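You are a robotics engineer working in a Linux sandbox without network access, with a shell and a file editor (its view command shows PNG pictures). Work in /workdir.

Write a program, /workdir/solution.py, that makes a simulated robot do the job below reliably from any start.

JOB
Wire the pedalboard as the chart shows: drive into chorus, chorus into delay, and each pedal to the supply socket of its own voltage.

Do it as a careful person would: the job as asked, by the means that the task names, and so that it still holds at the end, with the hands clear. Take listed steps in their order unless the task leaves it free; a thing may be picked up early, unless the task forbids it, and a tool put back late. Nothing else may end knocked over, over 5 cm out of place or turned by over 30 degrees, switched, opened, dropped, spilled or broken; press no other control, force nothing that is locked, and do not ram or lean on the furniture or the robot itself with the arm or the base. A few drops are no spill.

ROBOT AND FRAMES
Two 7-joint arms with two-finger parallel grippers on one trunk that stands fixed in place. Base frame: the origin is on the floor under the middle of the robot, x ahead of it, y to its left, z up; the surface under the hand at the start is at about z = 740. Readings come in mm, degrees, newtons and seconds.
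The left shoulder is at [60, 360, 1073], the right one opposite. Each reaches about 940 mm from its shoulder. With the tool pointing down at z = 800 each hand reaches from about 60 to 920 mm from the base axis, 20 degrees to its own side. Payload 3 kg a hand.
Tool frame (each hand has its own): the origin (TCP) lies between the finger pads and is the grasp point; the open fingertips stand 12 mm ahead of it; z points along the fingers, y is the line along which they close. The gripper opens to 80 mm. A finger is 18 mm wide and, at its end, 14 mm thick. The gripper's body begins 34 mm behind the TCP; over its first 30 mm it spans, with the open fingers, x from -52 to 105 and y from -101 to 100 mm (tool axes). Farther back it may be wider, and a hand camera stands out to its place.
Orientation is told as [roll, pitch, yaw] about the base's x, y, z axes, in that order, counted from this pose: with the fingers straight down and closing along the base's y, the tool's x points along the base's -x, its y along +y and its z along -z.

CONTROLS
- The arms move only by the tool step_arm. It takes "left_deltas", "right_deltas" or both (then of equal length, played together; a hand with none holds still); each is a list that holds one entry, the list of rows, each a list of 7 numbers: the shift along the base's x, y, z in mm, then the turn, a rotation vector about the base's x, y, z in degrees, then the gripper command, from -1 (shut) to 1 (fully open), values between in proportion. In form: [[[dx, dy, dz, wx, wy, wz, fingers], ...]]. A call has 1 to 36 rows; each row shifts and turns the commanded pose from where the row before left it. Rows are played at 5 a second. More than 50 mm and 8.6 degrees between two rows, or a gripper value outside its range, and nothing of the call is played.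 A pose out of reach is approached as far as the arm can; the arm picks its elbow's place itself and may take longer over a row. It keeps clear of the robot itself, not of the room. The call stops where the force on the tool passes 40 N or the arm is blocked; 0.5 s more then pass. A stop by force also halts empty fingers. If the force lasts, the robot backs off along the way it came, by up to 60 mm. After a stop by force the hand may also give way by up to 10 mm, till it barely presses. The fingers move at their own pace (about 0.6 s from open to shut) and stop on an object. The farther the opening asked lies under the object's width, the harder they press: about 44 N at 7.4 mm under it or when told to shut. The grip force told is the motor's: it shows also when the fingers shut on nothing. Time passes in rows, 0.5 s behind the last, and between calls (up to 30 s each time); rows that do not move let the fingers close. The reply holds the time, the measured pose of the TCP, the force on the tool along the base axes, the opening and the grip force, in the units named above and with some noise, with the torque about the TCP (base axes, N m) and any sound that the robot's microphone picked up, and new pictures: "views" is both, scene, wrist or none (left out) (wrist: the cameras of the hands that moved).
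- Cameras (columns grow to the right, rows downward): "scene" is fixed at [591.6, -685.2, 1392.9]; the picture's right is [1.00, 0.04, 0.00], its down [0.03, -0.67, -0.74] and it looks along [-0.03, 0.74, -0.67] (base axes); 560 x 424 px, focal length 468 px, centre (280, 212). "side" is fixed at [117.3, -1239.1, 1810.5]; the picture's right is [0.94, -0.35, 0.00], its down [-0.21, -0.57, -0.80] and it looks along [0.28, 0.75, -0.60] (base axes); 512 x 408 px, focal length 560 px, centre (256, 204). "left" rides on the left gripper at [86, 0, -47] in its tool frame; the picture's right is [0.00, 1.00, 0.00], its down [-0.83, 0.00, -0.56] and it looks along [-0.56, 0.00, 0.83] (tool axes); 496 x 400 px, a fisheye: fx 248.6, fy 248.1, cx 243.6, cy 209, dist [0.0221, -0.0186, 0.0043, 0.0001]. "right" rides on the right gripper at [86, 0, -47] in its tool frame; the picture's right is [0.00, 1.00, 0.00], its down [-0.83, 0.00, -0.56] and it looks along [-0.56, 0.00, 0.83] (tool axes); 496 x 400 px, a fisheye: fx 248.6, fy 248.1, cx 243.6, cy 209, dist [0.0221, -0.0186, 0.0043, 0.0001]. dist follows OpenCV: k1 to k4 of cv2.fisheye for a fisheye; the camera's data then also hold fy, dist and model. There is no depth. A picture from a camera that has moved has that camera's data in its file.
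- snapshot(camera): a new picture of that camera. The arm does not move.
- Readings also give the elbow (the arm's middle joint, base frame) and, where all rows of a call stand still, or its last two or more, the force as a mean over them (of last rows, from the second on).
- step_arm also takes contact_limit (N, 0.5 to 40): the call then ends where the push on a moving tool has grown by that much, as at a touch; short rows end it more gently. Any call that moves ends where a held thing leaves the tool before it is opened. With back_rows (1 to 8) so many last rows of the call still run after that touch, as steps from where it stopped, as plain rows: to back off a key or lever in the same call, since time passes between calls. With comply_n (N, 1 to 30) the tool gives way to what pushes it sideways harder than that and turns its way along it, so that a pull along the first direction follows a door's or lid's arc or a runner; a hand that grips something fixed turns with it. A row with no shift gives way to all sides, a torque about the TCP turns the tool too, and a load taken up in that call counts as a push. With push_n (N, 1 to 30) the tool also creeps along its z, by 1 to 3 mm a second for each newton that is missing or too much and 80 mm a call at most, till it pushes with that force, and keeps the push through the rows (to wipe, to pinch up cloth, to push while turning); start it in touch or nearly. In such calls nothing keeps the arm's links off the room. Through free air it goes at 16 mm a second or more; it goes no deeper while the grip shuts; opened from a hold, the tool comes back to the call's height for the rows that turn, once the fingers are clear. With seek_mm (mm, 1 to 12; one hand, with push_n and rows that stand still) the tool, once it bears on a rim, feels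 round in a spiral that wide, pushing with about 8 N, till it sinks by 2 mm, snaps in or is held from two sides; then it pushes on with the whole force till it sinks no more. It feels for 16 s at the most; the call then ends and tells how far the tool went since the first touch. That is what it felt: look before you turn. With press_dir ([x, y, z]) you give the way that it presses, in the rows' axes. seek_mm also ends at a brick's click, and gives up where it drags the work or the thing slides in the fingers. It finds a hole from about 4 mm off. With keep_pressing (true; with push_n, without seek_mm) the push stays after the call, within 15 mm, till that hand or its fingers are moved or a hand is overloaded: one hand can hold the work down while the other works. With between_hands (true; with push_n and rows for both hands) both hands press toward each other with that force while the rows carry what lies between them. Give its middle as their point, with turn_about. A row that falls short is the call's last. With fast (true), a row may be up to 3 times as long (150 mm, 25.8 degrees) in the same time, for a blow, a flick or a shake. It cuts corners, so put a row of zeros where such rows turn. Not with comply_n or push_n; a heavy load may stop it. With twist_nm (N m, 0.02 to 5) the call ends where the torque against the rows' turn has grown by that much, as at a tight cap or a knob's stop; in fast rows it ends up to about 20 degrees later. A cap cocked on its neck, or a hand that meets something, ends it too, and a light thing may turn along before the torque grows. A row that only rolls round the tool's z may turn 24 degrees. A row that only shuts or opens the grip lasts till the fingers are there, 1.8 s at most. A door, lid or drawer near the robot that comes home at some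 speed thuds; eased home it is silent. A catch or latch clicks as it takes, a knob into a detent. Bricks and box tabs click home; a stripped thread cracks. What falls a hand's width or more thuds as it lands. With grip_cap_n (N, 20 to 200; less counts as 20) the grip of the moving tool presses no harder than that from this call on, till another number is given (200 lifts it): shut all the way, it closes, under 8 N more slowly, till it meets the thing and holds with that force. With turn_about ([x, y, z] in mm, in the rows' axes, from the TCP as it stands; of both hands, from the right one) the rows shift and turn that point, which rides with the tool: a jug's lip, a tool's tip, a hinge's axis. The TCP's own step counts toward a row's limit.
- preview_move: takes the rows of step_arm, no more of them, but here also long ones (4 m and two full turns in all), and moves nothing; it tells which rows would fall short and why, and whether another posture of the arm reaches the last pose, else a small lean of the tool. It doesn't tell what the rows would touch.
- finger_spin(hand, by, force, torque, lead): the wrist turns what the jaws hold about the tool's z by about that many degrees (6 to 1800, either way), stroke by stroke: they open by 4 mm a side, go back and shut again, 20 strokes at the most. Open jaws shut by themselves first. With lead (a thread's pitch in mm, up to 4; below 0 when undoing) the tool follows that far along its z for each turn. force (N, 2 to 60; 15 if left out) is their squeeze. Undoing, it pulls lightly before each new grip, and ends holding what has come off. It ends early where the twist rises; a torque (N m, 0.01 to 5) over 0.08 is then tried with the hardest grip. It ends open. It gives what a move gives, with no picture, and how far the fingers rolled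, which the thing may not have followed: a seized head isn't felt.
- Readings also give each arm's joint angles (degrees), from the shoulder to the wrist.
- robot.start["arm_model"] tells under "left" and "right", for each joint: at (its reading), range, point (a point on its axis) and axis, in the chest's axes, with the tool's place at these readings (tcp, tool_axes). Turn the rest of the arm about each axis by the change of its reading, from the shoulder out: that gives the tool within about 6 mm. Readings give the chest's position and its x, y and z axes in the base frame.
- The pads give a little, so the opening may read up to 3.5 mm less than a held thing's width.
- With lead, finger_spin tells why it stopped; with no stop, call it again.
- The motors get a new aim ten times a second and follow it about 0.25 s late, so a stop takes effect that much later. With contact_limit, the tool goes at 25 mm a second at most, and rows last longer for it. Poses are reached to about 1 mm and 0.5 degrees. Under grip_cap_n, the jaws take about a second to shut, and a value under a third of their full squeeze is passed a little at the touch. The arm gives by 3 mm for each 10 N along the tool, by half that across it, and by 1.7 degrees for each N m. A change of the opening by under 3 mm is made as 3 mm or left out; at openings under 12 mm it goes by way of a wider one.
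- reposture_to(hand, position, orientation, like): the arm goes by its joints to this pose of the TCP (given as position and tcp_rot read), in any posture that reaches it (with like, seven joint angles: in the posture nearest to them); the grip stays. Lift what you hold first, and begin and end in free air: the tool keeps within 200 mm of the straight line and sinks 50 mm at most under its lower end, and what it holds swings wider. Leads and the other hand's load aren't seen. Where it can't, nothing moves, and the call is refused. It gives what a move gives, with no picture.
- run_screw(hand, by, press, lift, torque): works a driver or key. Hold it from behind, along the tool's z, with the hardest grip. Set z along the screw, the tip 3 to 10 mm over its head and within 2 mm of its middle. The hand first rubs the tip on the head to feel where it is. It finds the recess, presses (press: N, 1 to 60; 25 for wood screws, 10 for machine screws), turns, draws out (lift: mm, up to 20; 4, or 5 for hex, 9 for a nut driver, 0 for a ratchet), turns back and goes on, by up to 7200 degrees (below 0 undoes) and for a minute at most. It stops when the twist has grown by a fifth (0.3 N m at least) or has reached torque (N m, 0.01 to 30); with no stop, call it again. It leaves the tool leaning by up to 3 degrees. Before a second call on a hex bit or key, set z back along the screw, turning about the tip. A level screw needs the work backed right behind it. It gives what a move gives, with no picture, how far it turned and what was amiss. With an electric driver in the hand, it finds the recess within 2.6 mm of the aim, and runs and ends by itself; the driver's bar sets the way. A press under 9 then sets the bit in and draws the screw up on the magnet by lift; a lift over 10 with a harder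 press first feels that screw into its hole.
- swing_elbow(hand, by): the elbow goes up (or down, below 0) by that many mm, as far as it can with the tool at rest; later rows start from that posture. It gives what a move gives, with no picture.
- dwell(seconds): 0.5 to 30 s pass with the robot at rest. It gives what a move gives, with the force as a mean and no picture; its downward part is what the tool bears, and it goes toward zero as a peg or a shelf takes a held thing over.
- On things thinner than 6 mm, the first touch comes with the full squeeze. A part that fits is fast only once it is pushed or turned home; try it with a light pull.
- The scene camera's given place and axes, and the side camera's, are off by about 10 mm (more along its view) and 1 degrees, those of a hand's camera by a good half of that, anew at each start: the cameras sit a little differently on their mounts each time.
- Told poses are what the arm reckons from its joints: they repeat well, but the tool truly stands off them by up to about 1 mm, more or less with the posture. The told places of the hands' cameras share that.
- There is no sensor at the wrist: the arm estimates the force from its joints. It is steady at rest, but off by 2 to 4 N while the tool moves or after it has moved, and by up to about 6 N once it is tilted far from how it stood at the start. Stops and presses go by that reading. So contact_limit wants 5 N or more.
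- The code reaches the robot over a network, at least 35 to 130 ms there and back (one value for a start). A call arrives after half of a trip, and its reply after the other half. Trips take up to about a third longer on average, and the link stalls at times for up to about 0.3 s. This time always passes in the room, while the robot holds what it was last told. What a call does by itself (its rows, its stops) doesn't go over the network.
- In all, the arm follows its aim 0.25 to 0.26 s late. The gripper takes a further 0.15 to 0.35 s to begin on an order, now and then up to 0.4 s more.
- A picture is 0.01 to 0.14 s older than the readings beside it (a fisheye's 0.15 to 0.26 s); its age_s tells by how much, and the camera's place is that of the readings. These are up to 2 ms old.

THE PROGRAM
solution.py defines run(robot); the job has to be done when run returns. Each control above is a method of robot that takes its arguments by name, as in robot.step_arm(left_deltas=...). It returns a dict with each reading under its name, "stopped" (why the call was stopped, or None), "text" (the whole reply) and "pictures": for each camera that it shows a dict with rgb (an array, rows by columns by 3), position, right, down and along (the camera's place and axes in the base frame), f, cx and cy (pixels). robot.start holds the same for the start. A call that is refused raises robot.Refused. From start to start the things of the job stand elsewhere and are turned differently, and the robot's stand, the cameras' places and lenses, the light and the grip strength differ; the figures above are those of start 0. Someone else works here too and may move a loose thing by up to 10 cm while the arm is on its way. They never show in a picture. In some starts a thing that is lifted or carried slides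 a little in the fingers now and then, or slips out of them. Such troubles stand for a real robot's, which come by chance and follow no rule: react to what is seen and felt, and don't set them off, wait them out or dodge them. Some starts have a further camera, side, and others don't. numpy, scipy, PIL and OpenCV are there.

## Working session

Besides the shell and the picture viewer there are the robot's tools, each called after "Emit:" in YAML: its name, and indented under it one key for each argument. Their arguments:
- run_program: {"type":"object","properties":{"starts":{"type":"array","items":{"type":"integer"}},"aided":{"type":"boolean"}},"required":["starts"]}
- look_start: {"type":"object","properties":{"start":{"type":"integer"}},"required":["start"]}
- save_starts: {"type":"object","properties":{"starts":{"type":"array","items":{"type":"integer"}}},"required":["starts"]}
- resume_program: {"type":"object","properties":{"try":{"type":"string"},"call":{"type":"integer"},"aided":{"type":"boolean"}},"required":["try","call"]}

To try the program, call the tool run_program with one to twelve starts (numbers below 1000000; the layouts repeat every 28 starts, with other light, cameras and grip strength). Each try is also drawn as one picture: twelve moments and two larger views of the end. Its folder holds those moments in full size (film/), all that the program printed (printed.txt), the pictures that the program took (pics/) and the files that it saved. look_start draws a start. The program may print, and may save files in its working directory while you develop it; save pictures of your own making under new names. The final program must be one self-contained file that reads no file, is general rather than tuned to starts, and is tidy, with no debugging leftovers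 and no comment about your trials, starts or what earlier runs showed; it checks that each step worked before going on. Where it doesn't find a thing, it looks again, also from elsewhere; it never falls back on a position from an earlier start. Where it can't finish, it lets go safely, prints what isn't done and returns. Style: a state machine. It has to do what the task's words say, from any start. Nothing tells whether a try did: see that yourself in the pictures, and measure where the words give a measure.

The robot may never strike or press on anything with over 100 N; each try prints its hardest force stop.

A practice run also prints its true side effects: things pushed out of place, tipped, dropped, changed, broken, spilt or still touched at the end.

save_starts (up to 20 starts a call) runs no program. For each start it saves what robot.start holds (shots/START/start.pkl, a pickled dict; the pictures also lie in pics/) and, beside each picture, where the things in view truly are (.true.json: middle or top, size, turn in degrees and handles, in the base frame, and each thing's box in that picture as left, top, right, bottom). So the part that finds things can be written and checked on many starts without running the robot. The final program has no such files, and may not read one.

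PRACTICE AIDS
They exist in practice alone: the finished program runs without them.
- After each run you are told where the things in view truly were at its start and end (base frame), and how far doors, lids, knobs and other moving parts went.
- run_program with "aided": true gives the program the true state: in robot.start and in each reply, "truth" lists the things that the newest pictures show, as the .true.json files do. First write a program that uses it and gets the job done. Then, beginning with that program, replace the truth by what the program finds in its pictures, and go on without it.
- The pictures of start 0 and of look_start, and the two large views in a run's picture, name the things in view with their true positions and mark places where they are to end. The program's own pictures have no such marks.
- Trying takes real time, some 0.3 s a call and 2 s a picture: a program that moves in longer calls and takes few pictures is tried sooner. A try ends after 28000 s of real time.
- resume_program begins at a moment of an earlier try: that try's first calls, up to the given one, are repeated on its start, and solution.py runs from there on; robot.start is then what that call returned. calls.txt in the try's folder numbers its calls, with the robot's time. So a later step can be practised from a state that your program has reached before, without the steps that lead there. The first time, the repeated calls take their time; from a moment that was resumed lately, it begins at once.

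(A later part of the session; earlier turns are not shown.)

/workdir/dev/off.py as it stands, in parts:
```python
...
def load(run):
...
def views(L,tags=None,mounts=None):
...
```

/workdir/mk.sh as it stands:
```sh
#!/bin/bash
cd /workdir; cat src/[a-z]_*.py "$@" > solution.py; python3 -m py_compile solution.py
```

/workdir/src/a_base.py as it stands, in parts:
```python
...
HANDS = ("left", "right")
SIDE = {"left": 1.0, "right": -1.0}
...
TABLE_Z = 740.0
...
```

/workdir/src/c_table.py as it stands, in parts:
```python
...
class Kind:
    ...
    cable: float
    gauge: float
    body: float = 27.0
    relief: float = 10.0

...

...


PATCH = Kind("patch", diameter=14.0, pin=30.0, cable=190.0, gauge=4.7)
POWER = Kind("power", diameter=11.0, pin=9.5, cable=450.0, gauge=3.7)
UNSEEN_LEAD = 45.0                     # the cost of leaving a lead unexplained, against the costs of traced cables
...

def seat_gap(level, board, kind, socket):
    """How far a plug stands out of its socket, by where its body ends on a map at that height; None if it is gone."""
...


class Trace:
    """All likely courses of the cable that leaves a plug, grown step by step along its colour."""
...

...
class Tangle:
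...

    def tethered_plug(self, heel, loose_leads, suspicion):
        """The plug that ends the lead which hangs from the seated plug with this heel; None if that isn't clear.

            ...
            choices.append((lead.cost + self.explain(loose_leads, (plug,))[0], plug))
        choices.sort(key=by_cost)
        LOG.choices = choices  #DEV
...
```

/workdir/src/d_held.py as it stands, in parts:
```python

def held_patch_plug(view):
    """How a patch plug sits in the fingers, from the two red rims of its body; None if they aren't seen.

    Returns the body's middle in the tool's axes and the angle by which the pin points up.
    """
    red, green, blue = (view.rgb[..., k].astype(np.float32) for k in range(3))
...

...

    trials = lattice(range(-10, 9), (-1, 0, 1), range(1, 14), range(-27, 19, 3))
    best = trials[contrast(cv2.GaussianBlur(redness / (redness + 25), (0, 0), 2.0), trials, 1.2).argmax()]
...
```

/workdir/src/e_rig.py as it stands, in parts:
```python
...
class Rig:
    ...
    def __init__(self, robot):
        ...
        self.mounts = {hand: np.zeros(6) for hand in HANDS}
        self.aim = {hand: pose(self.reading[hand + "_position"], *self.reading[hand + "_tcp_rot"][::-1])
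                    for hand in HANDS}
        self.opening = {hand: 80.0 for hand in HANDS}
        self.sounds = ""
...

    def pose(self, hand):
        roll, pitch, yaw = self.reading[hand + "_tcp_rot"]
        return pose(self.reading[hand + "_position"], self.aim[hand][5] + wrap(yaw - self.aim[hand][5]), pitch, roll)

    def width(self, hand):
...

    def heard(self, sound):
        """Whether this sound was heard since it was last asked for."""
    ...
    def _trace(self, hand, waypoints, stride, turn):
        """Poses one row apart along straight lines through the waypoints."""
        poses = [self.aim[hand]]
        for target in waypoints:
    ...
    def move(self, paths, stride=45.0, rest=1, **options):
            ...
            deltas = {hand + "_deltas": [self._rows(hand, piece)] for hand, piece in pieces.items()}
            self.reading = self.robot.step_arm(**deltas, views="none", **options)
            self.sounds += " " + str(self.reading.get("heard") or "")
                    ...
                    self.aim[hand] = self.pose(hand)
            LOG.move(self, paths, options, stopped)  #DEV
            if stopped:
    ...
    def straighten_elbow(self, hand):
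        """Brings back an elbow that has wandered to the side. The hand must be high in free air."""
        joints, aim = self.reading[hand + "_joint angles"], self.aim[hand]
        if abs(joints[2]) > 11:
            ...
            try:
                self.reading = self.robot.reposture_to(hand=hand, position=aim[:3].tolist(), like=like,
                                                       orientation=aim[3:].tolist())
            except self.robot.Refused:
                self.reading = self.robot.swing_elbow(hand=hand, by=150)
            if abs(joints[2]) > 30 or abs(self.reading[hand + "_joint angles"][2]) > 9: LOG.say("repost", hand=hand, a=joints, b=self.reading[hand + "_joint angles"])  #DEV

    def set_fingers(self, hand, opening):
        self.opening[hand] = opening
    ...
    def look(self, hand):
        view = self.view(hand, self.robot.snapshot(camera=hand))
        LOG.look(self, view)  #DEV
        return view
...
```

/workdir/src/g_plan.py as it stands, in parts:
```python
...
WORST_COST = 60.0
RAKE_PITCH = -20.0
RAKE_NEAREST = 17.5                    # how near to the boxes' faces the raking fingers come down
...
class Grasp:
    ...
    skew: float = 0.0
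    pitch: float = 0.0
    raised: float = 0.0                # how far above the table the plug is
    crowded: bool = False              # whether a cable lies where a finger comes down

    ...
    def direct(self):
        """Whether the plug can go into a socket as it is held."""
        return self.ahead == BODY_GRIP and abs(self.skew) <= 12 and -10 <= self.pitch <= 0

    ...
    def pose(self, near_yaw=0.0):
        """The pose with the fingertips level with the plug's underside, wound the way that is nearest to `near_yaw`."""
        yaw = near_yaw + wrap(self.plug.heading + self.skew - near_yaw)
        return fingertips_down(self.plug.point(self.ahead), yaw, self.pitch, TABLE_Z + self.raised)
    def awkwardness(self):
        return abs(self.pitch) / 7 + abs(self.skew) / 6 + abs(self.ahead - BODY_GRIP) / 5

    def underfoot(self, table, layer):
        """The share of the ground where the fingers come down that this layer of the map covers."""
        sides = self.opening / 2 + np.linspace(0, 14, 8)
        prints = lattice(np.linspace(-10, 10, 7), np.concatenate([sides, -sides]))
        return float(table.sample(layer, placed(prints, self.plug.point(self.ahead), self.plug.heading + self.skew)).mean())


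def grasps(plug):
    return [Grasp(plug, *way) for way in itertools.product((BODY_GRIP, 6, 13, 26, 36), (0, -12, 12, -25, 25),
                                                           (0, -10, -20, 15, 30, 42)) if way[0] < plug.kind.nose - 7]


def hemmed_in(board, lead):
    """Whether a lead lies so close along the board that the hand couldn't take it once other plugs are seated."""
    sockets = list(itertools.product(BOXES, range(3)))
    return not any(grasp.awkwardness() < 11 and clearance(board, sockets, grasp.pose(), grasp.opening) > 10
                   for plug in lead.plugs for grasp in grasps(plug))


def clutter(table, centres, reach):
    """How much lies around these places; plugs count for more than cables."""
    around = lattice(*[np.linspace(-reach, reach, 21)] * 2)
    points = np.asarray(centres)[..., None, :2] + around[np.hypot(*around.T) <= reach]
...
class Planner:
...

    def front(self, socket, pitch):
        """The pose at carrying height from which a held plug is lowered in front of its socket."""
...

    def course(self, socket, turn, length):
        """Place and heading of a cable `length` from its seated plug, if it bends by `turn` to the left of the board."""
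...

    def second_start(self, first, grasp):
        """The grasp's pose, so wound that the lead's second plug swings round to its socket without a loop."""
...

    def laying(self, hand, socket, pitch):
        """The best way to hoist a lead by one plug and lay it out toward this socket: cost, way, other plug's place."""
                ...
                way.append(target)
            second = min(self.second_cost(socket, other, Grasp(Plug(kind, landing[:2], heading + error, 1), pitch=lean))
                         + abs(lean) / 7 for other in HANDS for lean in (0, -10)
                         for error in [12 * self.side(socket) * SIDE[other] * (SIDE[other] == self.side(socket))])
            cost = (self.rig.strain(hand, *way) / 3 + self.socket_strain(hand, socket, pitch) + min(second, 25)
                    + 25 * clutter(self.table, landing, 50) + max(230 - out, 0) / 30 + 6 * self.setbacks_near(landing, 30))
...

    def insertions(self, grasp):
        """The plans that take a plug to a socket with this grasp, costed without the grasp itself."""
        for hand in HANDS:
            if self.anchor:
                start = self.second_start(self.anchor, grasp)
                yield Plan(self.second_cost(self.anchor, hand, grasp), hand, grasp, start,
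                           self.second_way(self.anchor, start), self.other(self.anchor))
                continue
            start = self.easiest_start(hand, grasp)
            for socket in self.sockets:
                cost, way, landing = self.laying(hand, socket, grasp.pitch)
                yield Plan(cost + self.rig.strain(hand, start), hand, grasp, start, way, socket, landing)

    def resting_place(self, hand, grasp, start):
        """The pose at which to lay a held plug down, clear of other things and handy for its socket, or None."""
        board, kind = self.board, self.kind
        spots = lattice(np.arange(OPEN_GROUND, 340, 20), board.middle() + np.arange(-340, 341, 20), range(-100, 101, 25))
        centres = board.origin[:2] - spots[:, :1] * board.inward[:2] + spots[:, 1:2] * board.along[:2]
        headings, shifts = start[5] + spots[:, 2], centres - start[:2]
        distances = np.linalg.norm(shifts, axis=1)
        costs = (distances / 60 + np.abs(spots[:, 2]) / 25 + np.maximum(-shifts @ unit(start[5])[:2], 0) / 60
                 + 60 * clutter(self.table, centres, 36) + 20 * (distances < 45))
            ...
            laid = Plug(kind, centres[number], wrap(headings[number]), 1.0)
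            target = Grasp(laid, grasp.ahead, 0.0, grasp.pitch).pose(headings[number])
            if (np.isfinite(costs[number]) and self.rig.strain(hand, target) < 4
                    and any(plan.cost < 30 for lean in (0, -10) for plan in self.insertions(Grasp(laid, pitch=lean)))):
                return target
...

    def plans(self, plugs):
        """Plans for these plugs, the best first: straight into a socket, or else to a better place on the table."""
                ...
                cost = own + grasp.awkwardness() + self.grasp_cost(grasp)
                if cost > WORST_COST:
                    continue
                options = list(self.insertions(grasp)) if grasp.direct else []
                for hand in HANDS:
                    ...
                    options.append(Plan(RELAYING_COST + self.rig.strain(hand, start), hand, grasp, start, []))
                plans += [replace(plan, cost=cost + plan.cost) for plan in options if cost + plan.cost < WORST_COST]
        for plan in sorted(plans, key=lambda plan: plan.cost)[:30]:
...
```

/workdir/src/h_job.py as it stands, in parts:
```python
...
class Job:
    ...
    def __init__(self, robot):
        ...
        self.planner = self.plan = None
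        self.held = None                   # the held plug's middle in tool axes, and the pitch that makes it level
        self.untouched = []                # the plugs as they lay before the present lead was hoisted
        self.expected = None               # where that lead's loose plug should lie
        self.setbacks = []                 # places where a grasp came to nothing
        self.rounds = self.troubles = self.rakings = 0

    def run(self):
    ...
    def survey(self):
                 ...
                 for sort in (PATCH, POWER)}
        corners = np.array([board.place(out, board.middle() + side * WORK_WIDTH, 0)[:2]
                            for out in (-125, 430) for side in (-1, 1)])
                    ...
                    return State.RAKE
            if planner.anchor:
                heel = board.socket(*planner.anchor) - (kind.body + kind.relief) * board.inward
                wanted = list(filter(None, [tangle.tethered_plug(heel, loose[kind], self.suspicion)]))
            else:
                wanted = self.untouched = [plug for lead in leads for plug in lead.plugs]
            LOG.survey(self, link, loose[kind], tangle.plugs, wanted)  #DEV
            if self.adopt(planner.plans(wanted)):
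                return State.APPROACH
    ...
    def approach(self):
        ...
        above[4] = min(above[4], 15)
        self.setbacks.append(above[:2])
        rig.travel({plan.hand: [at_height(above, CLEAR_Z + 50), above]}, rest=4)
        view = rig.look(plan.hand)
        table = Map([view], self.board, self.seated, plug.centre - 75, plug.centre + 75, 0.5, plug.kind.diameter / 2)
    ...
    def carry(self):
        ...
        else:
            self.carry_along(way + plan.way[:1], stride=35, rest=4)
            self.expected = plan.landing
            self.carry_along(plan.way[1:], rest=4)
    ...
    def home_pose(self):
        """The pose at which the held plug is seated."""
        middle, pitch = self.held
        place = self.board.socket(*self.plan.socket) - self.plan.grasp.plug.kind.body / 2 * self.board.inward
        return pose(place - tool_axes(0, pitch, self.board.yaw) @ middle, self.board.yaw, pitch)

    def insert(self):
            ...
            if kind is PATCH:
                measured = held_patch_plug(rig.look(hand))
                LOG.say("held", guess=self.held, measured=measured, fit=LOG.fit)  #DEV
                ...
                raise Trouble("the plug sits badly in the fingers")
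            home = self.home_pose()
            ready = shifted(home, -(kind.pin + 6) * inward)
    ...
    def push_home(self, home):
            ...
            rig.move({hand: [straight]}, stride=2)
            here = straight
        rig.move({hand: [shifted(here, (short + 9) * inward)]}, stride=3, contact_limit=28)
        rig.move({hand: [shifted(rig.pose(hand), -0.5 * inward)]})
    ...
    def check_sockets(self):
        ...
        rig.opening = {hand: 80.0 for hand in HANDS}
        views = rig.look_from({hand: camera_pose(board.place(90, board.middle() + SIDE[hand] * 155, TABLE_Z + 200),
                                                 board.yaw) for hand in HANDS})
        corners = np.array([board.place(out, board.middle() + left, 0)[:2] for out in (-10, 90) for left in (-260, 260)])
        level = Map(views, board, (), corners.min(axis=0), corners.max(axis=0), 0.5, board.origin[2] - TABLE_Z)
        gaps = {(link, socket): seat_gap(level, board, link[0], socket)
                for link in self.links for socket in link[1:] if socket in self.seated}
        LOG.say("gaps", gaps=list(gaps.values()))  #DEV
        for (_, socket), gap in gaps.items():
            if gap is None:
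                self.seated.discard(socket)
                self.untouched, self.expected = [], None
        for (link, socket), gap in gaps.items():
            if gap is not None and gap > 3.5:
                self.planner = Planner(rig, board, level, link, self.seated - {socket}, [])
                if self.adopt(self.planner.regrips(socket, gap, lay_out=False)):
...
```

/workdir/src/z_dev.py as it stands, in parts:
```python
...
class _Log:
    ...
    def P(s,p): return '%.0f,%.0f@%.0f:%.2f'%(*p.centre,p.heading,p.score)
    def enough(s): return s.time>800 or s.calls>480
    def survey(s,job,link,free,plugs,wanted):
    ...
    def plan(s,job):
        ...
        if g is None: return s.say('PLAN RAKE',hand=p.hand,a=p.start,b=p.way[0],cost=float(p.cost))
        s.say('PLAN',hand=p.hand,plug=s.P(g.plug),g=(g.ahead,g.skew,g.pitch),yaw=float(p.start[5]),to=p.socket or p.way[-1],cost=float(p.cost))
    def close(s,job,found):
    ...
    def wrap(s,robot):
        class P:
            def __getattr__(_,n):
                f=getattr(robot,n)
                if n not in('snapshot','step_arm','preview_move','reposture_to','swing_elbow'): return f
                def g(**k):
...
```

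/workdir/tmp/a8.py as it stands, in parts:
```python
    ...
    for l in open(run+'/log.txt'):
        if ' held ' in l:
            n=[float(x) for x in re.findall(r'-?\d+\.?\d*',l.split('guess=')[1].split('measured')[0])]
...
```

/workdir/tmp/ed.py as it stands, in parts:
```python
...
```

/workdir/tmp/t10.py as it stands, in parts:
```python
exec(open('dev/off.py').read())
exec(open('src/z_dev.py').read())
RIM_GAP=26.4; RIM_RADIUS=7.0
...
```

```bash
cd /workdir && sed -i "s/if ' held ' in l:/if ' held guess=' in l:/" tmp/a8.py && python3 tmp/a8.py | fold -w 190
```

```text
 -2.3   0.3   3.2 | -0.7   0.1   0.3 | -0.4  -0.5   0.1 | -1.4  -1.0  -0.1 |  0.0   0.0   2.0 |  0.6  -0.1  -0.8 |  1.1  -0.7   0.9 |  0.9  -0.5   0.0 | -0.6  -0.4   0.0 |  0.5  -0.5   0.2 |
  0.7   0.2   0.2 |  1.0   0.3   0.0 |  0.6   0.2   0.0 | -0.2  -0.5  -0.1 |  0.1  -0.2   0.0 |  0.5  -0.5  -0.1 |  0.1  -0.3  -1.1 |  2.6  -1.6  -2.9 | -1.1   0.1   0.0 | -5.1  -0.3   0.0 |
  1.5   0.4   0.0 | -1.2   0.0  -0.1 | -0.8  -0.4  -0.8 | -0.7   0.4   0.1 | -0.1  -0.7  -2.2 |  0.6   0.6   0.0 |  0.3   0.8   2.0 |  0.0  -0.0   7.4 | -0.5  -0.2   0.1 | -0.7   0.8   3.2 |
  0.3  -0.4   1.2 | -0.1   0.3   8.1 | -0.1  -0.4  -1.1 |  1.2  -0.2  -0.1 |  0.2  -0.1  -2.9 | -0.1  -0.7  -0.3 | -0.2  -0.3   1.0 |  1.9   0.2   0.0 | -0.6  -1.4  -6.2 | -0.2   0.5   0.2 |
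 -0.8   0.3   0.2 | -2.9  -0.4  -0.8 |  0.2   0.5   0.0 | -0.5  -0.0   0.1 |  1.3   0.8   0.1 | -6.6  -1.4   1.1 |  1.0  -0.0   0.3 | -0.7   0.6   0.0 |  0.6  -0.1   1.1 | -3.3  -0.7   2.0 |
 -1.7  -0.5   0.2 | -1.2   0.4   0.2 |  1.2  -0.6   0.9 | -0.7  -0.5  -2.1 |  0.4   0.2   0.0 | -1.5  -0.5  -0.1 | -0.3   0.1   0.1 |  0.7   0.6   0.9 | -0.5  -0.2  -0.1 | -0.6   0.5   0.9 |
  0.9   0.1  -0.1 | -1.4   1.2   1.0 |  1.5  -0.4  -1.0 |  1.3  -0.1   0.0 |  1.0  -0.3  -1.0 |  2.1  -0.0   1.2 | -0.8  -2.7   1.3 |  1.1  -0.4   0.0 | -0.5  -0.8  -0.8 |  1.9  -0.5   1.0 |
  1.4  -0.5  -0.8 | -0.0  -0.5   0.9 |  0.7   0.3  -0.9 |75
```

```bash
cd /workdir && cp -r src old/v018 && python3 - <<'E'
exec(open('tmp/ed.py').read())
sub('d_held.py','''def held_patch_plug(view):
    """How a patch plug sits in the fingers, from the two red rims of its body; None if they aren't seen.

    Returns the body's middle in the tool's axes and the angle by which the pin points up.
    """''','''def held_patch_plug(view, middle, tilt):
    """How a patch plug sits in the fingers, from the two red rims of its body; None if they aren't seen.

    Takes and returns the body's middle in the tool's axes and the angle by which the pin points up.
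    """''')
between('d_held.py','    trials = lattice(range(-10, 9)',None,'''    def surprise(trials):
        return np.log1p(((trials - [*middle, tilt - 1]) / SIG) ** 2).sum(axis=1)

    trials = lattice(range(-12, 9), (-1, 0, 1), range(1, 16), range(-27, 19, 3))
    rough = cv2.GaussianBlur(100 * redness / (redness + 25), (0, 0), 2.0)
    best = trials[(contrast(rough, trials, 1.2) - L1 * surprise(trials)).argmax()]
    smooth = cv2.GaussianBlur(redness, (0, 0), 0.9)
    fit = minimize(lambda x: (L2 * surprise(x[None]) - contrast(smooth, x[None], 0.5))[0], best, method="Nelder-Mead",
                   options={"initial_simplex": best + np.vstack([np.zeros(4), np.diag([1, 0.5, 1, 2])])})
    LOG.fit = fit.fun  #DEV
    return (fit.x[:3] * [1, 0, 1], fit.x[3] + 1.0) if -fit.fun > 8 else None
''')
E
cat > tmp/a9.py <<'E'
exec(open('/workdir/dev/off.py').read())
S=[s for s in pickle.load(open('tmp/held2.pkl','rb')) if s[4]=='grip']
V=[views([s[0]])[0] for s in S]
def tip(m,t): return np.array([m[0]-43.5*math.cos(math.radians(t)), m[2]-43.5*math.sin(math.radians(t))])
for SIG,L1,L2 in eval(sys.argv[1]):
    out=''
    for dx,dz,dt in ((0,0,0),(4,0,0),(0,-3,0),(0,0,9)):
        E=[]
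        for v,(e,m,t,g,_,_) in list(zip(V,S))[::1 if not(dx or dz or dt) else 3]:
            g=(g[0]+[dx,0,dz],g[1]+dt)
            r=held_patch_plug(v,*g) or g
            E.append([r[0][0]-m[0],r[0][2]-m[2],r[1]-t,(tip(*r)-tip(m,t))[1]])
        E=np.abs(E); out+=' | %s %s'%(np.sqrt((E**2).mean(0)),E.max(0))
    print(SIG,L1,L2,out,flush=True)
E
time python3 tmp/a9.py "[([3,1,1.2,5],1,1),([3,1,1.2,5],2,2),([3,1,1.5,8],3,3)]"
```

```text
[3, 1, 1.2, 5] 1 1  | [1.5 0.6 1.4 1.2] [5.9 1.6 4.5 3.2] | [1.5 0.8 3.8 3. ] [ 5.9  1.5 18.  13.7] | [1.3 1.6 1.6 1.2] [2.3 3.  3.9 2.3] | [1.8 0.5 2.5 1.8] [6.9 1.8 5.  3.2]
[3, 1, 1.2, 5] 2 2  | [1.4 0.5 1.3 1. ] [5.7 1.6 4.7 2.5] | [1.4 0.7 1.1 1. ] [5.9 1.3 2.4 2. ] | [1.6 1.8 1.8 1.2] [2.9 3.1 4.4 2.2] | [2.  0.6 3.3 2.3] [6.4 1.6 7.  4. ]
[3, 1, 1.5, 8] 3 3  | [1.4 0.5 1.4 1.1] [5.3 1.7 4.1 2.6] | [1.8 0.8 1.3 1.1] [6.3 1.3 3.2 2.1] | [1.5 1.8 1.9 1.2] [2.9 3.1 3.7 2.4] | [1.7 0.5 2.9 2.1] [6.1 1.5 4.6 3.5]
real	1m48.076s
user	1m34.038s
sys	0m14.164s
```

```bash
cd /workdir && python3 - <<'E'
exec(open('tmp/ed.py').read())
# held
sub('d_held.py','''        return np.log1p(((trials - [*middle, tilt - 1]) / SIG) ** 2).sum(axis=1)''','''        return 2 * np.log1p(((trials - [*middle, tilt - 1]) / [3, 1, 1.5, 6]) ** 2).sum(axis=1)''')
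sub('d_held.py','L1 * surprise','surprise'); sub('d_held.py','L2 * surprise','surprise')
sub('d_held.py','''from the two red rims of its body; None if they aren't seen.

    Takes and returns the body's middle in the tool's axes and the angle by which the pin points up.''','''from the two red rims of its body.

    Takes a guess at the body's middle in the tool's axes and at the angle by which the pin points up, and returns a
    better one, or the same if the rims aren't seen.''')
sub('d_held.py','if -fit.fun > 8 else None','if -fit.fun > 8 else (middle, tilt)')
# kinds
sub('c_table.py','''    gauge: float
''','''    gauge: float
    settling: float                    # seconds until a hoisted lead hangs still
''')
sub('c_table.py','gauge=4.7)','gauge=4.7, settling=5.0)'); sub('c_table.py','gauge=3.7)','gauge=3.7, settling=14.0)')
between('c_table.py','    def tethered_plug(','        choices.sort(','''    def tethers(self, heel, extra=lambda plug: 0.0):
        """For each plug, the cost of its ending the lead that hangs from the seated plug with this heel."""
        return [(self._lead((plug,), *self.traces[plug].to_socket(self.kind, heel), 35, extra(plug)).cost, plug)
                for plug in self.plugs]

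    def tethered_plug(self, heel, other_heels, loose_leads, suspicion):
        """The plug that ends the lead which hangs from the seated plug with this heel; None if that isn't clear.

        The other plugs have to be explained as the ends of the leads that hang from `other_heels` and of `loose_leads`
        further ones. `suspicion` is an extra cost of taking a plug for the one sought.
        """
        others = [sorted(self.tethers(other), key=by_cost)[:4] for other in other_heels]

        def rest(taken, number=0):
            if number == len(others):
                return self.explain(loose_leads, taken)[0]
            return min([UNSEEN_LEAD + rest(taken, number + 1)]
                       + [cost + rest(taken + (plug,), number + 1) for cost, plug in others[number]
                          if not any(overlap(plug, other) for other in taken)])

        choices = [(UNSEEN_LEAD + rest(()), None)]
        choices += [(cost + rest((plug,)), plug) for cost, plug in self.tethers(heel, suspicion)]
''')
between('c_table.py','def seat_gap(','class Trace','''def seat_gap(levels, board, kind, socket):
    """How far a plug stands out of its socket, by where its body ends; None if it is gone.

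    `levels` are maps at the sockets' height from different viewpoints: what lies on the table differs between them.
    """
    def share(lengthwise, across, ends):
        points = placed(lattice(lengthwise, across), ends, board.yaw)
        return np.min([level.sample(level.colour(kind), points) for level in levels], axis=0).mean(axis=-1)

    flanks = np.array([-1, 1]) * (kind.diameter / 2 - 1.3)
    trials = lattice(np.arange(-4, kind.pin + 3, 0.5), np.arange(-2, 2.1, 0.5))
    ends = np.array([board.place(kind.body + gap, board.left(socket) + aside, 0) for gap, aside in trials])
    step = share(np.arange(1, 7), flanks, ends) - share(-np.arange(1, 7), flanks, ends)
    step *= share(np.arange(-8, 14), [0], ends)
    LOG.step = (step.max(), trials[step.argmax()])  #DEV
    return float(trials[step.argmax(), 0]) if step.max() > 0.45 else None


''')
# rig
between('e_rig.py','            self.reading = self.robot.step_arm(','            LOG.move(','''            self._note(self.robot.step_arm(**deltas, views="none", **options))
            stopped = self.reading["stopped"]
            for hand, piece in pieces.items():
                gaps = [np.linalg.norm(step[:3] - self.reading[hand + "_position"])
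                        + abs(wrap(step[5] - self.reading[hand + "_tcp_rot"][2])) for step in piece]
                if not options and gaps[-1] > 15:
                    stopped = stopped or "the arm fell short"
                self.winding[hand] = piece[int(np.argmin(gaps))][5]
''')
between('e_rig.py','        self.aim = {hand: pose(self.reading','        self.opening = ','''        self.winding = {hand: self.reading[hand + "_tcp_rot"][2] for hand in HANDS}
''')
sub('e_rig.py','''        return pose(self.reading[hand + "_position"], self.aim[hand][5] + wrap(yaw - self.aim[hand][5]), pitch, roll)
''','''        return pose(self.reading[hand + "_position"], self.winding[hand] + wrap(yaw - self.winding[hand]), pitch, roll)
''')
sub('e_rig.py','''    def heard(self, sound):''','''    def _note(self, reply):
        self.reading = reply
        self.sounds += " " + str(reply.get("heard") or "")

    def heard(self, sound):''')
sub('e_rig.py','poses = [self.aim[hand]]','poses = [self.pose(hand)]')
sub('e_rig.py','_joint angles"], self.aim[hand]','_joint angles"], self.pose(hand)')
sub('e_rig.py','''self.reading = self.robot.reposture_to(hand=hand, position=aim[:3].tolist(), like=like,
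                                                       orientation=aim[3:].tolist())''','''self._note(self.robot.reposture_to(hand=hand, position=aim[:3].tolist(), like=like,
                                                   orientation=aim[3:].tolist()))''')
sub('e_rig.py','self.reading = self.robot.swing_elbow(hand=hand, by=150)','self._note(self.robot.swing_elbow(hand=hand, by=150))')
sub('e_rig.py','''    def set_fingers(self''','''    def wait(self, seconds):
        self._note(self.robot.dwell(seconds=seconds))

    def set_fingers(self''')
sub('e_rig.py','''        view = self.view(hand, self.robot.snapshot(camera=hand))
''','''        reply = self.robot.snapshot(camera=hand)
        self.sounds += " " + str(reply.get("heard") or "")
        view = self.view(hand, reply)
''')
sub('z_dev.py',"'swing_elbow')","'swing_elbow','dwell')")
s=open('src/h_job.py').read()
import re
s=re.sub(r'rig\.aim\[([a-z.]+)\]',r'rig.pose(\1)',s); open('src/h_job.py','w').write(s)
E
grep -n "aim" src/*.py | grep -v "aims"; python3 - <<'E'
exec(open('/workdir/dev/off.py').read())
L=load('018_start8')
print([e['reading']['text'] for e in L if e['kind']=='move' and e['reading'].get('heard')][0][:1500])
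E
```

```text
src/e_rig.py:125:        joints, aim = self.reading[hand + "_joint angles"], self.pose(hand)
src/e_rig.py:127:            bearing = SIDE[hand] * -self._posture(hand, aim)[1]
src/e_rig.py:128:            like = [bearing, 20, 0, joints[3], 0, 70, bearing + SIDE[hand] * aim[5]]
src/e_rig.py:130:                self._note(self.robot.reposture_to(hand=hand, position=aim[:3].tolist(), like=like,
src/e_rig.py:131:                                                   orientation=aim[3:].tolist()))
time_s: 93.8
left_position: [717.9, 169.3, 781.6]
left_tcp_rot: [-0.1, 1.7, -0.1]
left_contact_force: [-0.2, 0.6, 0.8]
left_mean force: [-6.49, 0.49, 1.08]
left_wrist_torque: [-0.04, 0.0, 0.15]
left_width: 12.8
left_finger_force: 40.3
left_joint angles: [15.9, 47.3, 0.2, 91.6, 0.6, 42.7, 15.5]
left_elbow: [336.9, 280.9, 1226.0]
right_position: [439.5, -430.7, 1079.1]
right_tcp_rot: [0.0, 0.2, 0.0]
right_contact_force: [-1.0, -0.6, 0.7]
right_mean force: [-1.9, 0.67, 1.01]
right_wrist_torque: [0.01, -0.06, 0.21]
right_width: 79.7
right_finger_force: 0.1
right_joint angles: [-1.9, -29.1, -7.9, 146.1, -4.3, 63.0, -6.9]
right_elbow: [-23.0, -368.9, 1388.9]
left joints allow a turn about the tool's z of: [250.0, -130.0]
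the left tool went since the first touch: [18.7, -0.1, 0.5]
chest position: [-0.1, 0.0, 1073.3]
chest axes: [[1.0, 0.0, 0.0], [0.0, 1.0, 0.0], [0.0, 0.0, 1.0]]
heard: snap
stopped in row 4 (left hand): it sank and bears again, or is held from two sides; the commanded pose is now the measured one
```

```bash
cd /workdir && python3 - <<'E'
exec(open('tmp/ed.py').read())
G='g_plan.py'; H='h_job.py'
sub(G,'''    pitch: float = 0.0
    raised''','''    pitch: float = 0.0
    flip: float = 0.0                  # half a turn either way puts the camera on the pin's side
    raised''')
sub(G,"return self.ahead == BODY_GRIP and abs(self.skew) <= 12 and -10 <= self.pitch <= 0","return self.ahead == BODY_GRIP and abs(self.skew) <= 12 and (self.flip != 0 or -10 <= self.pitch <= 0)")
sub(G,"wrap(self.plug.heading + self.skew - near_yaw)","wrap(self.plug.heading + self.skew + self.flip - near_yaw)")
sub(G,"abs(self.ahead - BODY_GRIP) / 5\n","abs(self.ahead - BODY_GRIP) / 5 + abs(self.flip) / 120\n")
between(G,'    def underfoot(','def hemmed_in','''    def underfoot(self, table, layer):
        """The share of the ground that the fingers come down on or sweep which this layer of the map covers."""
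        middle, sides = self.plug.point(self.ahead), self.opening / 2 + np.linspace(0, 14, 8)
        prints = placed(lattice(np.linspace(-10, 10, 7), [*sides, *-sides]), middle, self.plug.heading + self.skew)
        beside = placed(lattice(np.linspace(-10, 10, 7), np.multiply([-1, 1], self.plug.kind.diameter / 2 + 3.5)), middle,
                        self.plug.heading)
        return float(table.sample(layer, np.concatenate([prints, beside])).mean())


def grasps(plug):
    """The ways to take a plug. A patch plug isn't flipped, since the camera has to see it from behind in the fingers."""
    ways = list(itertools.product((BODY_GRIP, 6, 13, 26, 36), (0, -12, 12, -25, 25), (0, -10, -20, 15, 30, 42)))
    if plug.kind is POWER:
        ways += itertools.product([BODY_GRIP], (0, -12, 12), [FLIPPED_PITCH], (-180, 180))
    return [Grasp(plug, *way) for way in ways if way[0] < plug.kind.nose - 7]


def plain_grasps(plug):
    return [grasp for grasp in grasps(plug) if grasp.direct and not grasp.skew]


''')
sub(G,"RAKE_PITCH = -20.0","FLIPPED_PITCH = 10.0                   # lifts the camera of a flipped hand over the knobs\nRAKE_PITCH = -20.0")
between(G,'    def front(','    def course(','''    def front(self, socket, pitch, flip=0.0):
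        """The pose at carrying height from which a held plug is lowered in front of its socket."""
        return pose(self.board.place(self.kind.nose + 14, self.board.left(socket), CARRY_Z), self.board.yaw + flip, pitch)

    def socket_strain(self, hand, socket, pitch, flip=0.0):
        """A patch plug may lie tipped, which the hand makes up for by leaning."""
        home = self.board.place(self.kind.body / 2, self.board.left(socket), TABLE_Z + SOCKET_HEIGHT + 8)
        return self.rig.strain(hand, pose(home, self.board.yaw + flip, pitch + (7 if self.kind is PATCH else 0)))

''')
between(G,'    def second_start(','    def laying(','''    def second_plan(self, first, hand, grasp):
        """Takes the lead's second plug round to the front of its socket, with slack in the cable and without a loop."""
        board, side, socket, way = self.board, self.side(first), self.other(first), []
        yaw = board.yaw + grasp.flip
        start = grasp.pose(yaw + 135 * side)
        if side * (start[5] - yaw) > 120:
            radius = 0.9 * self.kind.cable / (math.pi / 2)
            place = board.place(max(37 + radius, OPEN_GROUND), board.left(first) + side * (radius + 15), CARRY_Z)
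            way.append(pose(place, yaw + 90 * side, grasp.pitch))
        cost = self.socket_strain(hand, socket, grasp.pitch, grasp.flip) + self.rig.strain(hand, start, *way)
        return Plan(cost, hand, grasp, start, way + [self.front(socket, grasp.pitch, grasp.flip)], socket)

''')
between(G,'            second = min(self.second_cost(','            cost = (self.rig.strain(hand, *way) / 3','''            second = max(min(self.second_plan(socket, other, grasp).cost + grasp.awkwardness() for other in HANDS
                             for grasp in plain_grasps(Plug(kind, landing[:2], heading + error, 1.0)))
                         for error in (-12, 12))
''')
between(G,'    def insertions(','    def resting_place(','''    def insertions(self, grasp):
        """The plans that take a plug to a socket with this grasp, costed without the grasp itself."""
        if self.anchor:
            return [self.second_plan(self.anchor, hand, grasp) for hand in HANDS]
        plans = []
        for hand, socket in itertools.product(() if grasp.flip else HANDS, self.sockets):
            start, (cost, way, landing) = self.easiest_start(hand, grasp), self.laying(hand, socket, grasp.pitch)
            plans.append(Plan(cost - self.least_laying + self.rig.strain(hand, start), hand, grasp, start, way, socket,
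                              landing))
        return plans

    @functools.cached_property
    def least_laying(self):
        """The part of a laying's cost that no choice avoids."""
        return min(WORST_COST, *(self.laying(*choice)[0] for choice in itertools.product(HANDS, self.sockets, (0, -10))))

''')
sub(G,"headings, shifts = start[5] + spots[:, 2], centres - start[:2]","headings, shifts = start[5] - grasp.flip + spots[:, 2], centres - start[:2]")
sub(G,"np.maximum(-shifts @ unit(start[5])[:2], 0)","np.maximum(-shifts @ unit(start[5] - grasp.flip)[:2], 0)")
sub(G,"target = Grasp(laid, grasp.ahead, 0.0, grasp.pitch).pose(headings[number])","target = Grasp(laid, grasp.ahead, 0.0, grasp.pitch, grasp.flip).pose(headings[number] + grasp.flip)")
sub(G,"any(plan.cost < 30 for lean in (0, -10) for plan in self.insertions(Grasp(laid, pitch=lean)))","any(plan.cost < 12 for again in plain_grasps(laid) for plan in self.insertions(again))")
sub(G,"def plans(self, plugs):","def plans(self, plugs, worst):")
sub(G,"if cost > WORST_COST:","if cost > worst:")
sub(G,"options = list(self.insertions(grasp)) if","options = self.insertions(grasp) if")
sub(G,"if cost + plan.cost < WORST_COST]","if cost + plan.cost < worst]")
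sub(G,"""                for hand in HANDS:
                    start = self.easiest_start(hand, grasp)
                    options""","""                for hand in () if grasp.flip else HANDS:
                    start = self.easiest_start(hand, grasp)
                    options""")
# job
sub(H,"self.rounds = self.troubles = self.rakings = 0","self.rounds = self.troubles = self.rakings = 0\n        self.tries = 0                     # approaches since a plug last went into a socket")
between(H,"            if planner.anchor:\n                heel","            else:\n                wanted","""            if planner.anchor:
                wanted = list(filter(None, [tangle.tethered_plug(heels[planner.anchor], other_heels, loose[kind],
                                                                 self.suspicion)]))
""")
sub(H,"""        corners = np.array([board.place(out, board.middle() + side * WORK_WIDTH""","""        heels = {socket: board.socket(*socket) - (kind.body + kind.relief) * board.inward
                 for other in self.links for socket in other[1:]
                 if other[0] is kind and self.seated.intersection(other[1:]) == {socket}}
        other_heels = [heel for socket, heel in heels.items() if socket not in link]
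        corners = np.array([board.place(out, board.middle() + side * WORK_WIDTH""")
sub(H,"if self.adopt(planner.plans(wanted)):","if self.adopt(planner.plans(wanted, 48 - 8 * self.tries if planner.anchor else WORST_COST)):")
sub(H,"        self.setbacks.append(above[:2])\n","        self.setbacks.append(above[:2])\n        self.tries += 1\n")
sub(H,"        self.held = None\n        if not plan.grasp.raised:","        self.held, self.tries = None, 0\n        if not plan.grasp.raised:")
sub(H,"stride=35, rest=4)\n            self.expected","stride=35)\n            self.rig.wait(plan.grasp.plug.kind.settling)\n            self.expected")
sub(H,"""        middle, pitch = self.held
""","""        (middle, pitch), yaw = self.held, self.board.yaw + self.plan.grasp.flip
""")
sub(H,"return pose(place - tool_axes(0, pitch, self.board.yaw) @ middle, self.board.yaw, pitch)","return pose(place - tool_axes(0, pitch, yaw) @ middle, yaw, pitch)")
between(H,"                measured = held_patch_plug","            home = self.home_pose()","""                LOG.guess = self.held  #DEV
                self.held = held_patch_plug(rig.look(hand), *self.held)
                LOG.say("held", guess=LOG.guess, measured=self.held, fit=LOG.fit)  #DEV
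                if not (-22 < self.held[1] < 10 and self.held[0][0] < 3.5):
                    raise Trouble("the plug sits badly in the fingers")
""")
sub(H,"""            here = straight
        rig.move({hand: [shifted(here, (short + 9)""","""        rig.move({hand: [shifted(rig.pose(hand), (short + 9)""")
between(H,"        views = rig.look_from({hand: camera_pose(board.place(90","        for (_, socket), gap in gaps.items():","""        corners = np.array([board.place(out, board.middle() + left, 0)[:2] for out in (-10, 90) for left in (-260, 260)])
        levels = []
        for out, shift in ((55, 55), (130, -55)):
            views = rig.look_from({hand: camera_pose(board.place(out, board.middle() + shift + SIDE[hand] * 150,
                                                                 TABLE_Z + 200), board.yaw) for hand in HANDS})
            levels.append(Map(views, board, (), corners.min(axis=0), corners.max(axis=0), 0.5, board.origin[2] - TABLE_Z))
        gaps = {(link, socket): seat_gap(levels, board, link[0], socket)
                for link in self.links for socket in link[1:] if socket in self.seated}
        LOG.note("gaps", gaps=[(l[0].name, s, g) for (l, s), g in gaps.items()])  #DEV
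        LOG.say("gaps", gaps=list(gaps.values()))  #DEV
""")
sub(H,"Planner(rig, board, level, link","Planner(rig, board, levels[0], link")
sub('z_dev.py',"g=(g.ahead,g.skew,g.pitch)","g=(g.ahead,g.skew,g.pitch,g.flip)")
E
./mk.sh; time python3 tmp/t14.py; cat tmp/t13.py
```

```text
{'left': [np.float64(-209.0), np.float64(119.0)], 'right': [np.float64(-119.0), np.float64(209.0)]} {'left': array([  60.2,  360. , 1073.2]), 'right': array([  60.2, -360. , 1073.2])}
680  -88  |  0  0 |  1  0 |  3  0 |  3  0 | 28  0 | 28  0 | 99  0 | 99  0
680  -38  |  0  2 |  0  0 |  3  3 |  3  3 |  3  0 |  3  0 |  6  0 | 99  0
680   12  |  0 27 |  0  0 |  1  3 |  3  3 |  1  0 |  3  0 |  1  0 | 99  0
680   62  |  0 31 |  0  1 |  0  3 |  3  3 |  0  1 |  3  1 |  0  0 |  3  0
680  112  |  0 99 |  0  5 |  0  3 |  0  3 |  0  3 |  0  3 |  0  0 |  0  0
730  -88  |  1  4 | 27  0 |  3  3 |  3  3 | 99  0 | 99  0 | 99  0 | 99  0
730  -38  |  0 28 |  4  1 |  3  3 |  3  3 |  4  1 |  4  1 | 99  0 | 99  0
730   12  |  0 99 |  1  3 |  3  3 |  3  3 |  3  2 |  3  2 | 99  0 | 99  0
730   62  |  0 99 |  0  6 |  3  3 |  3  3 |  3  3 |  3  3 |  3  0 | 99  0
730  112  |  0 99 |  0 31 |  1  4 |  3  3 |  1  4 |  3  3 |  3  2 |  5  1
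780  -88  |  5 31 | 99  3 |  3  3 |  3  3 | 99  1 | 99  1 | 99  0 | 99  0
780  -38  |  3 99 | 30  6 |  3  3 |  3  3 | 99  3 | 99  3 | 99  0 | 99  0
780   12  |  1 99 |  7 29 |  3  3 |  3  3 |  3  3 |  3  3 | 99  1 | 99  1
780   62  |  0 99 |  3 99 |  3  3 |  3  3 |  3  3 |  3  3 | 99  3 | 99  3
780  112  |  0 99 |  1 99 |  3 99 |  3  3 |  3 99 |  3  3 |  8 99 | 99  3
exec(open('dev/off.py').read()); exec(open('dev/layouts.py').read())
import os; 
class R: start=pickle.load(open('/workdir/shots/0/start.pkl','rb'))
rig=Rig(R)
off=dict(drive=188.5,chorus=70.5,delay=-47.5,supply=-181.5)
for i in range(28):
    b=Board([FX[i],DY[i]-188.5,776.5],0,off); s=[]
    for l in leads(i):
        k=PATCH if l['kind']=='patch' else POWER
        P=[Plug(k,c-(9.75 if k is PATCH else 0)*unit(h)[:2],h,1) for c,h in l['plugs']]
        if hemmed_in(b,Lead(P,None,0)): s.append(k.name+str([np.round(b.coordinates(p.centre)).tolist() for p in P]))
    if s: print(i,s)
ims=[]
for run,call in (('017_start7',37),('017_start14',37),('017_start0',37),('017_start21',121)):
    L=load(run); call=[n['call'] for n in note(L,'survey') if n['call']>=call][0]
    b,V,n=survey_at(L,call)
    corners = np.array([b.place(out, b.middle() + left, 0)[:2] for out in (-125, 430) for left in (-425, 425)])
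    t=time.time(); T=Map(V,b,n['seated'],corners.min(0),corners.max(0),1.0,5.0); t1=time.time()
    LL=Tangle(T,PATCH).explain(0 if n['seated'] else 2)[1]+Tangle(T,POWER).explain(3)[1]; t2=time.time()
    print(run,[(round(l.cost),[LOG.P(p) for p in l.plugs],hemmed_in(b,l)) for l in LL]); t3=time.time()
    pl=Planner(rig,b,T,(PATCH,('drive',2),('chorus',0)) if not n['seated'] else (POWER,('drive',1),('supply',0)),n['seated'],[])
    for p in pl.rakings([l for l in LL if hemmed_in(b,l)])[:2]: print('  rake',p.hand,p.start,p.way,p.cost)
    t4=time.time()
    for p in itertools.islice(pl.plans([p for l in LL for p in l.plugs if p.kind is pl.kind]),3):
        g=p.grasp; print('  ',p.hand,LOG.P(g.plug),(g.ahead,g.skew,g.pitch),p.socket or p.way[-1],p.landing,round(p.cost,1))
    print('  t',np.diff([t,t1,t2,t3,t4,time.time()]))
    for l in LL: l.plugs[0].cable=l.course
    ims.append(draw(T,[p for l in LL for p in l.plugs]))
mont(ims,'tmp/o.png',2)
real	0m15.517s
user	0m15.607s
sys	0m0.080s
```

```bash
cd /workdir && sed -i 's/s.time>800 or s.calls>480/s.time>900 or s.calls>500/' src/z_dev.py && ./mk.sh && python3 -m pyflakes solution.py 2>/dev/null | head; sed -i 's/pl.plans(\[p for l in LL for p in l.plugs if p.kind is pl.kind\])/pl.plans([p for l in LL for p in l.plugs if p.kind is pl.kind],60)/' tmp/t13.py; python3 tmp/t13.py | cut -c1-170 | tail -12
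```

```text
   left 820,416@70:0.93 (-2.5, 12, 0) ('drive', 2) [532.6 178.6] 10.2
  t [1.  2.  1.  0.4 0.5]
017_start0 [(-27, ['598,-299@-100:0.99', '638,-70@79:0.98'], False), (-12, ['686,316@86:0.94', '673,85@-92:0.89'], False), (-24, ['569,-115@-96:1.00', '621,373@84:0.97'],
   right 598,-299@-100:0.99 (-2.5, 0, 0) [ 490.7 -305.1  752.     0.     0.  -100.4] None 26.1
   right 598,-299@-100:0.99 (-2.5, 12, 0) [ 490.2 -305.1  752.     0.     0.   -88.4] None 26.1
   left 686,316@86:0.94 (-2.5, 0, 30) [529.8 329.9 754.9   0.   30.   85.7] None 26.7
  t [0.4 1.7 0.2 0.2 1. ]
017_start21 [(-16, ['524,-391@-101:0.97', '601,93@76:0.95'], False), (-11, ['490,190@85:0.92', '406,-259@-140:0.91'], False), (-7, ['655,-255@-88:0.96', '690,233@78:0.89'
   right 490,190@85:0.92 (-2.5, 0, 0) ('supply', 0) [320.7 121.3] 1.9
   right 490,190@85:0.92 (-2.5, 0, -10) ('supply', 0) [320.7 121.3] 3.4
   right 524,-391@-101:0.97 (-2.5, 0, 0) ('supply', 0) [320.7 121.3] 3.7
  t [0.5 1.5 0.1 0.1 0.7]
```

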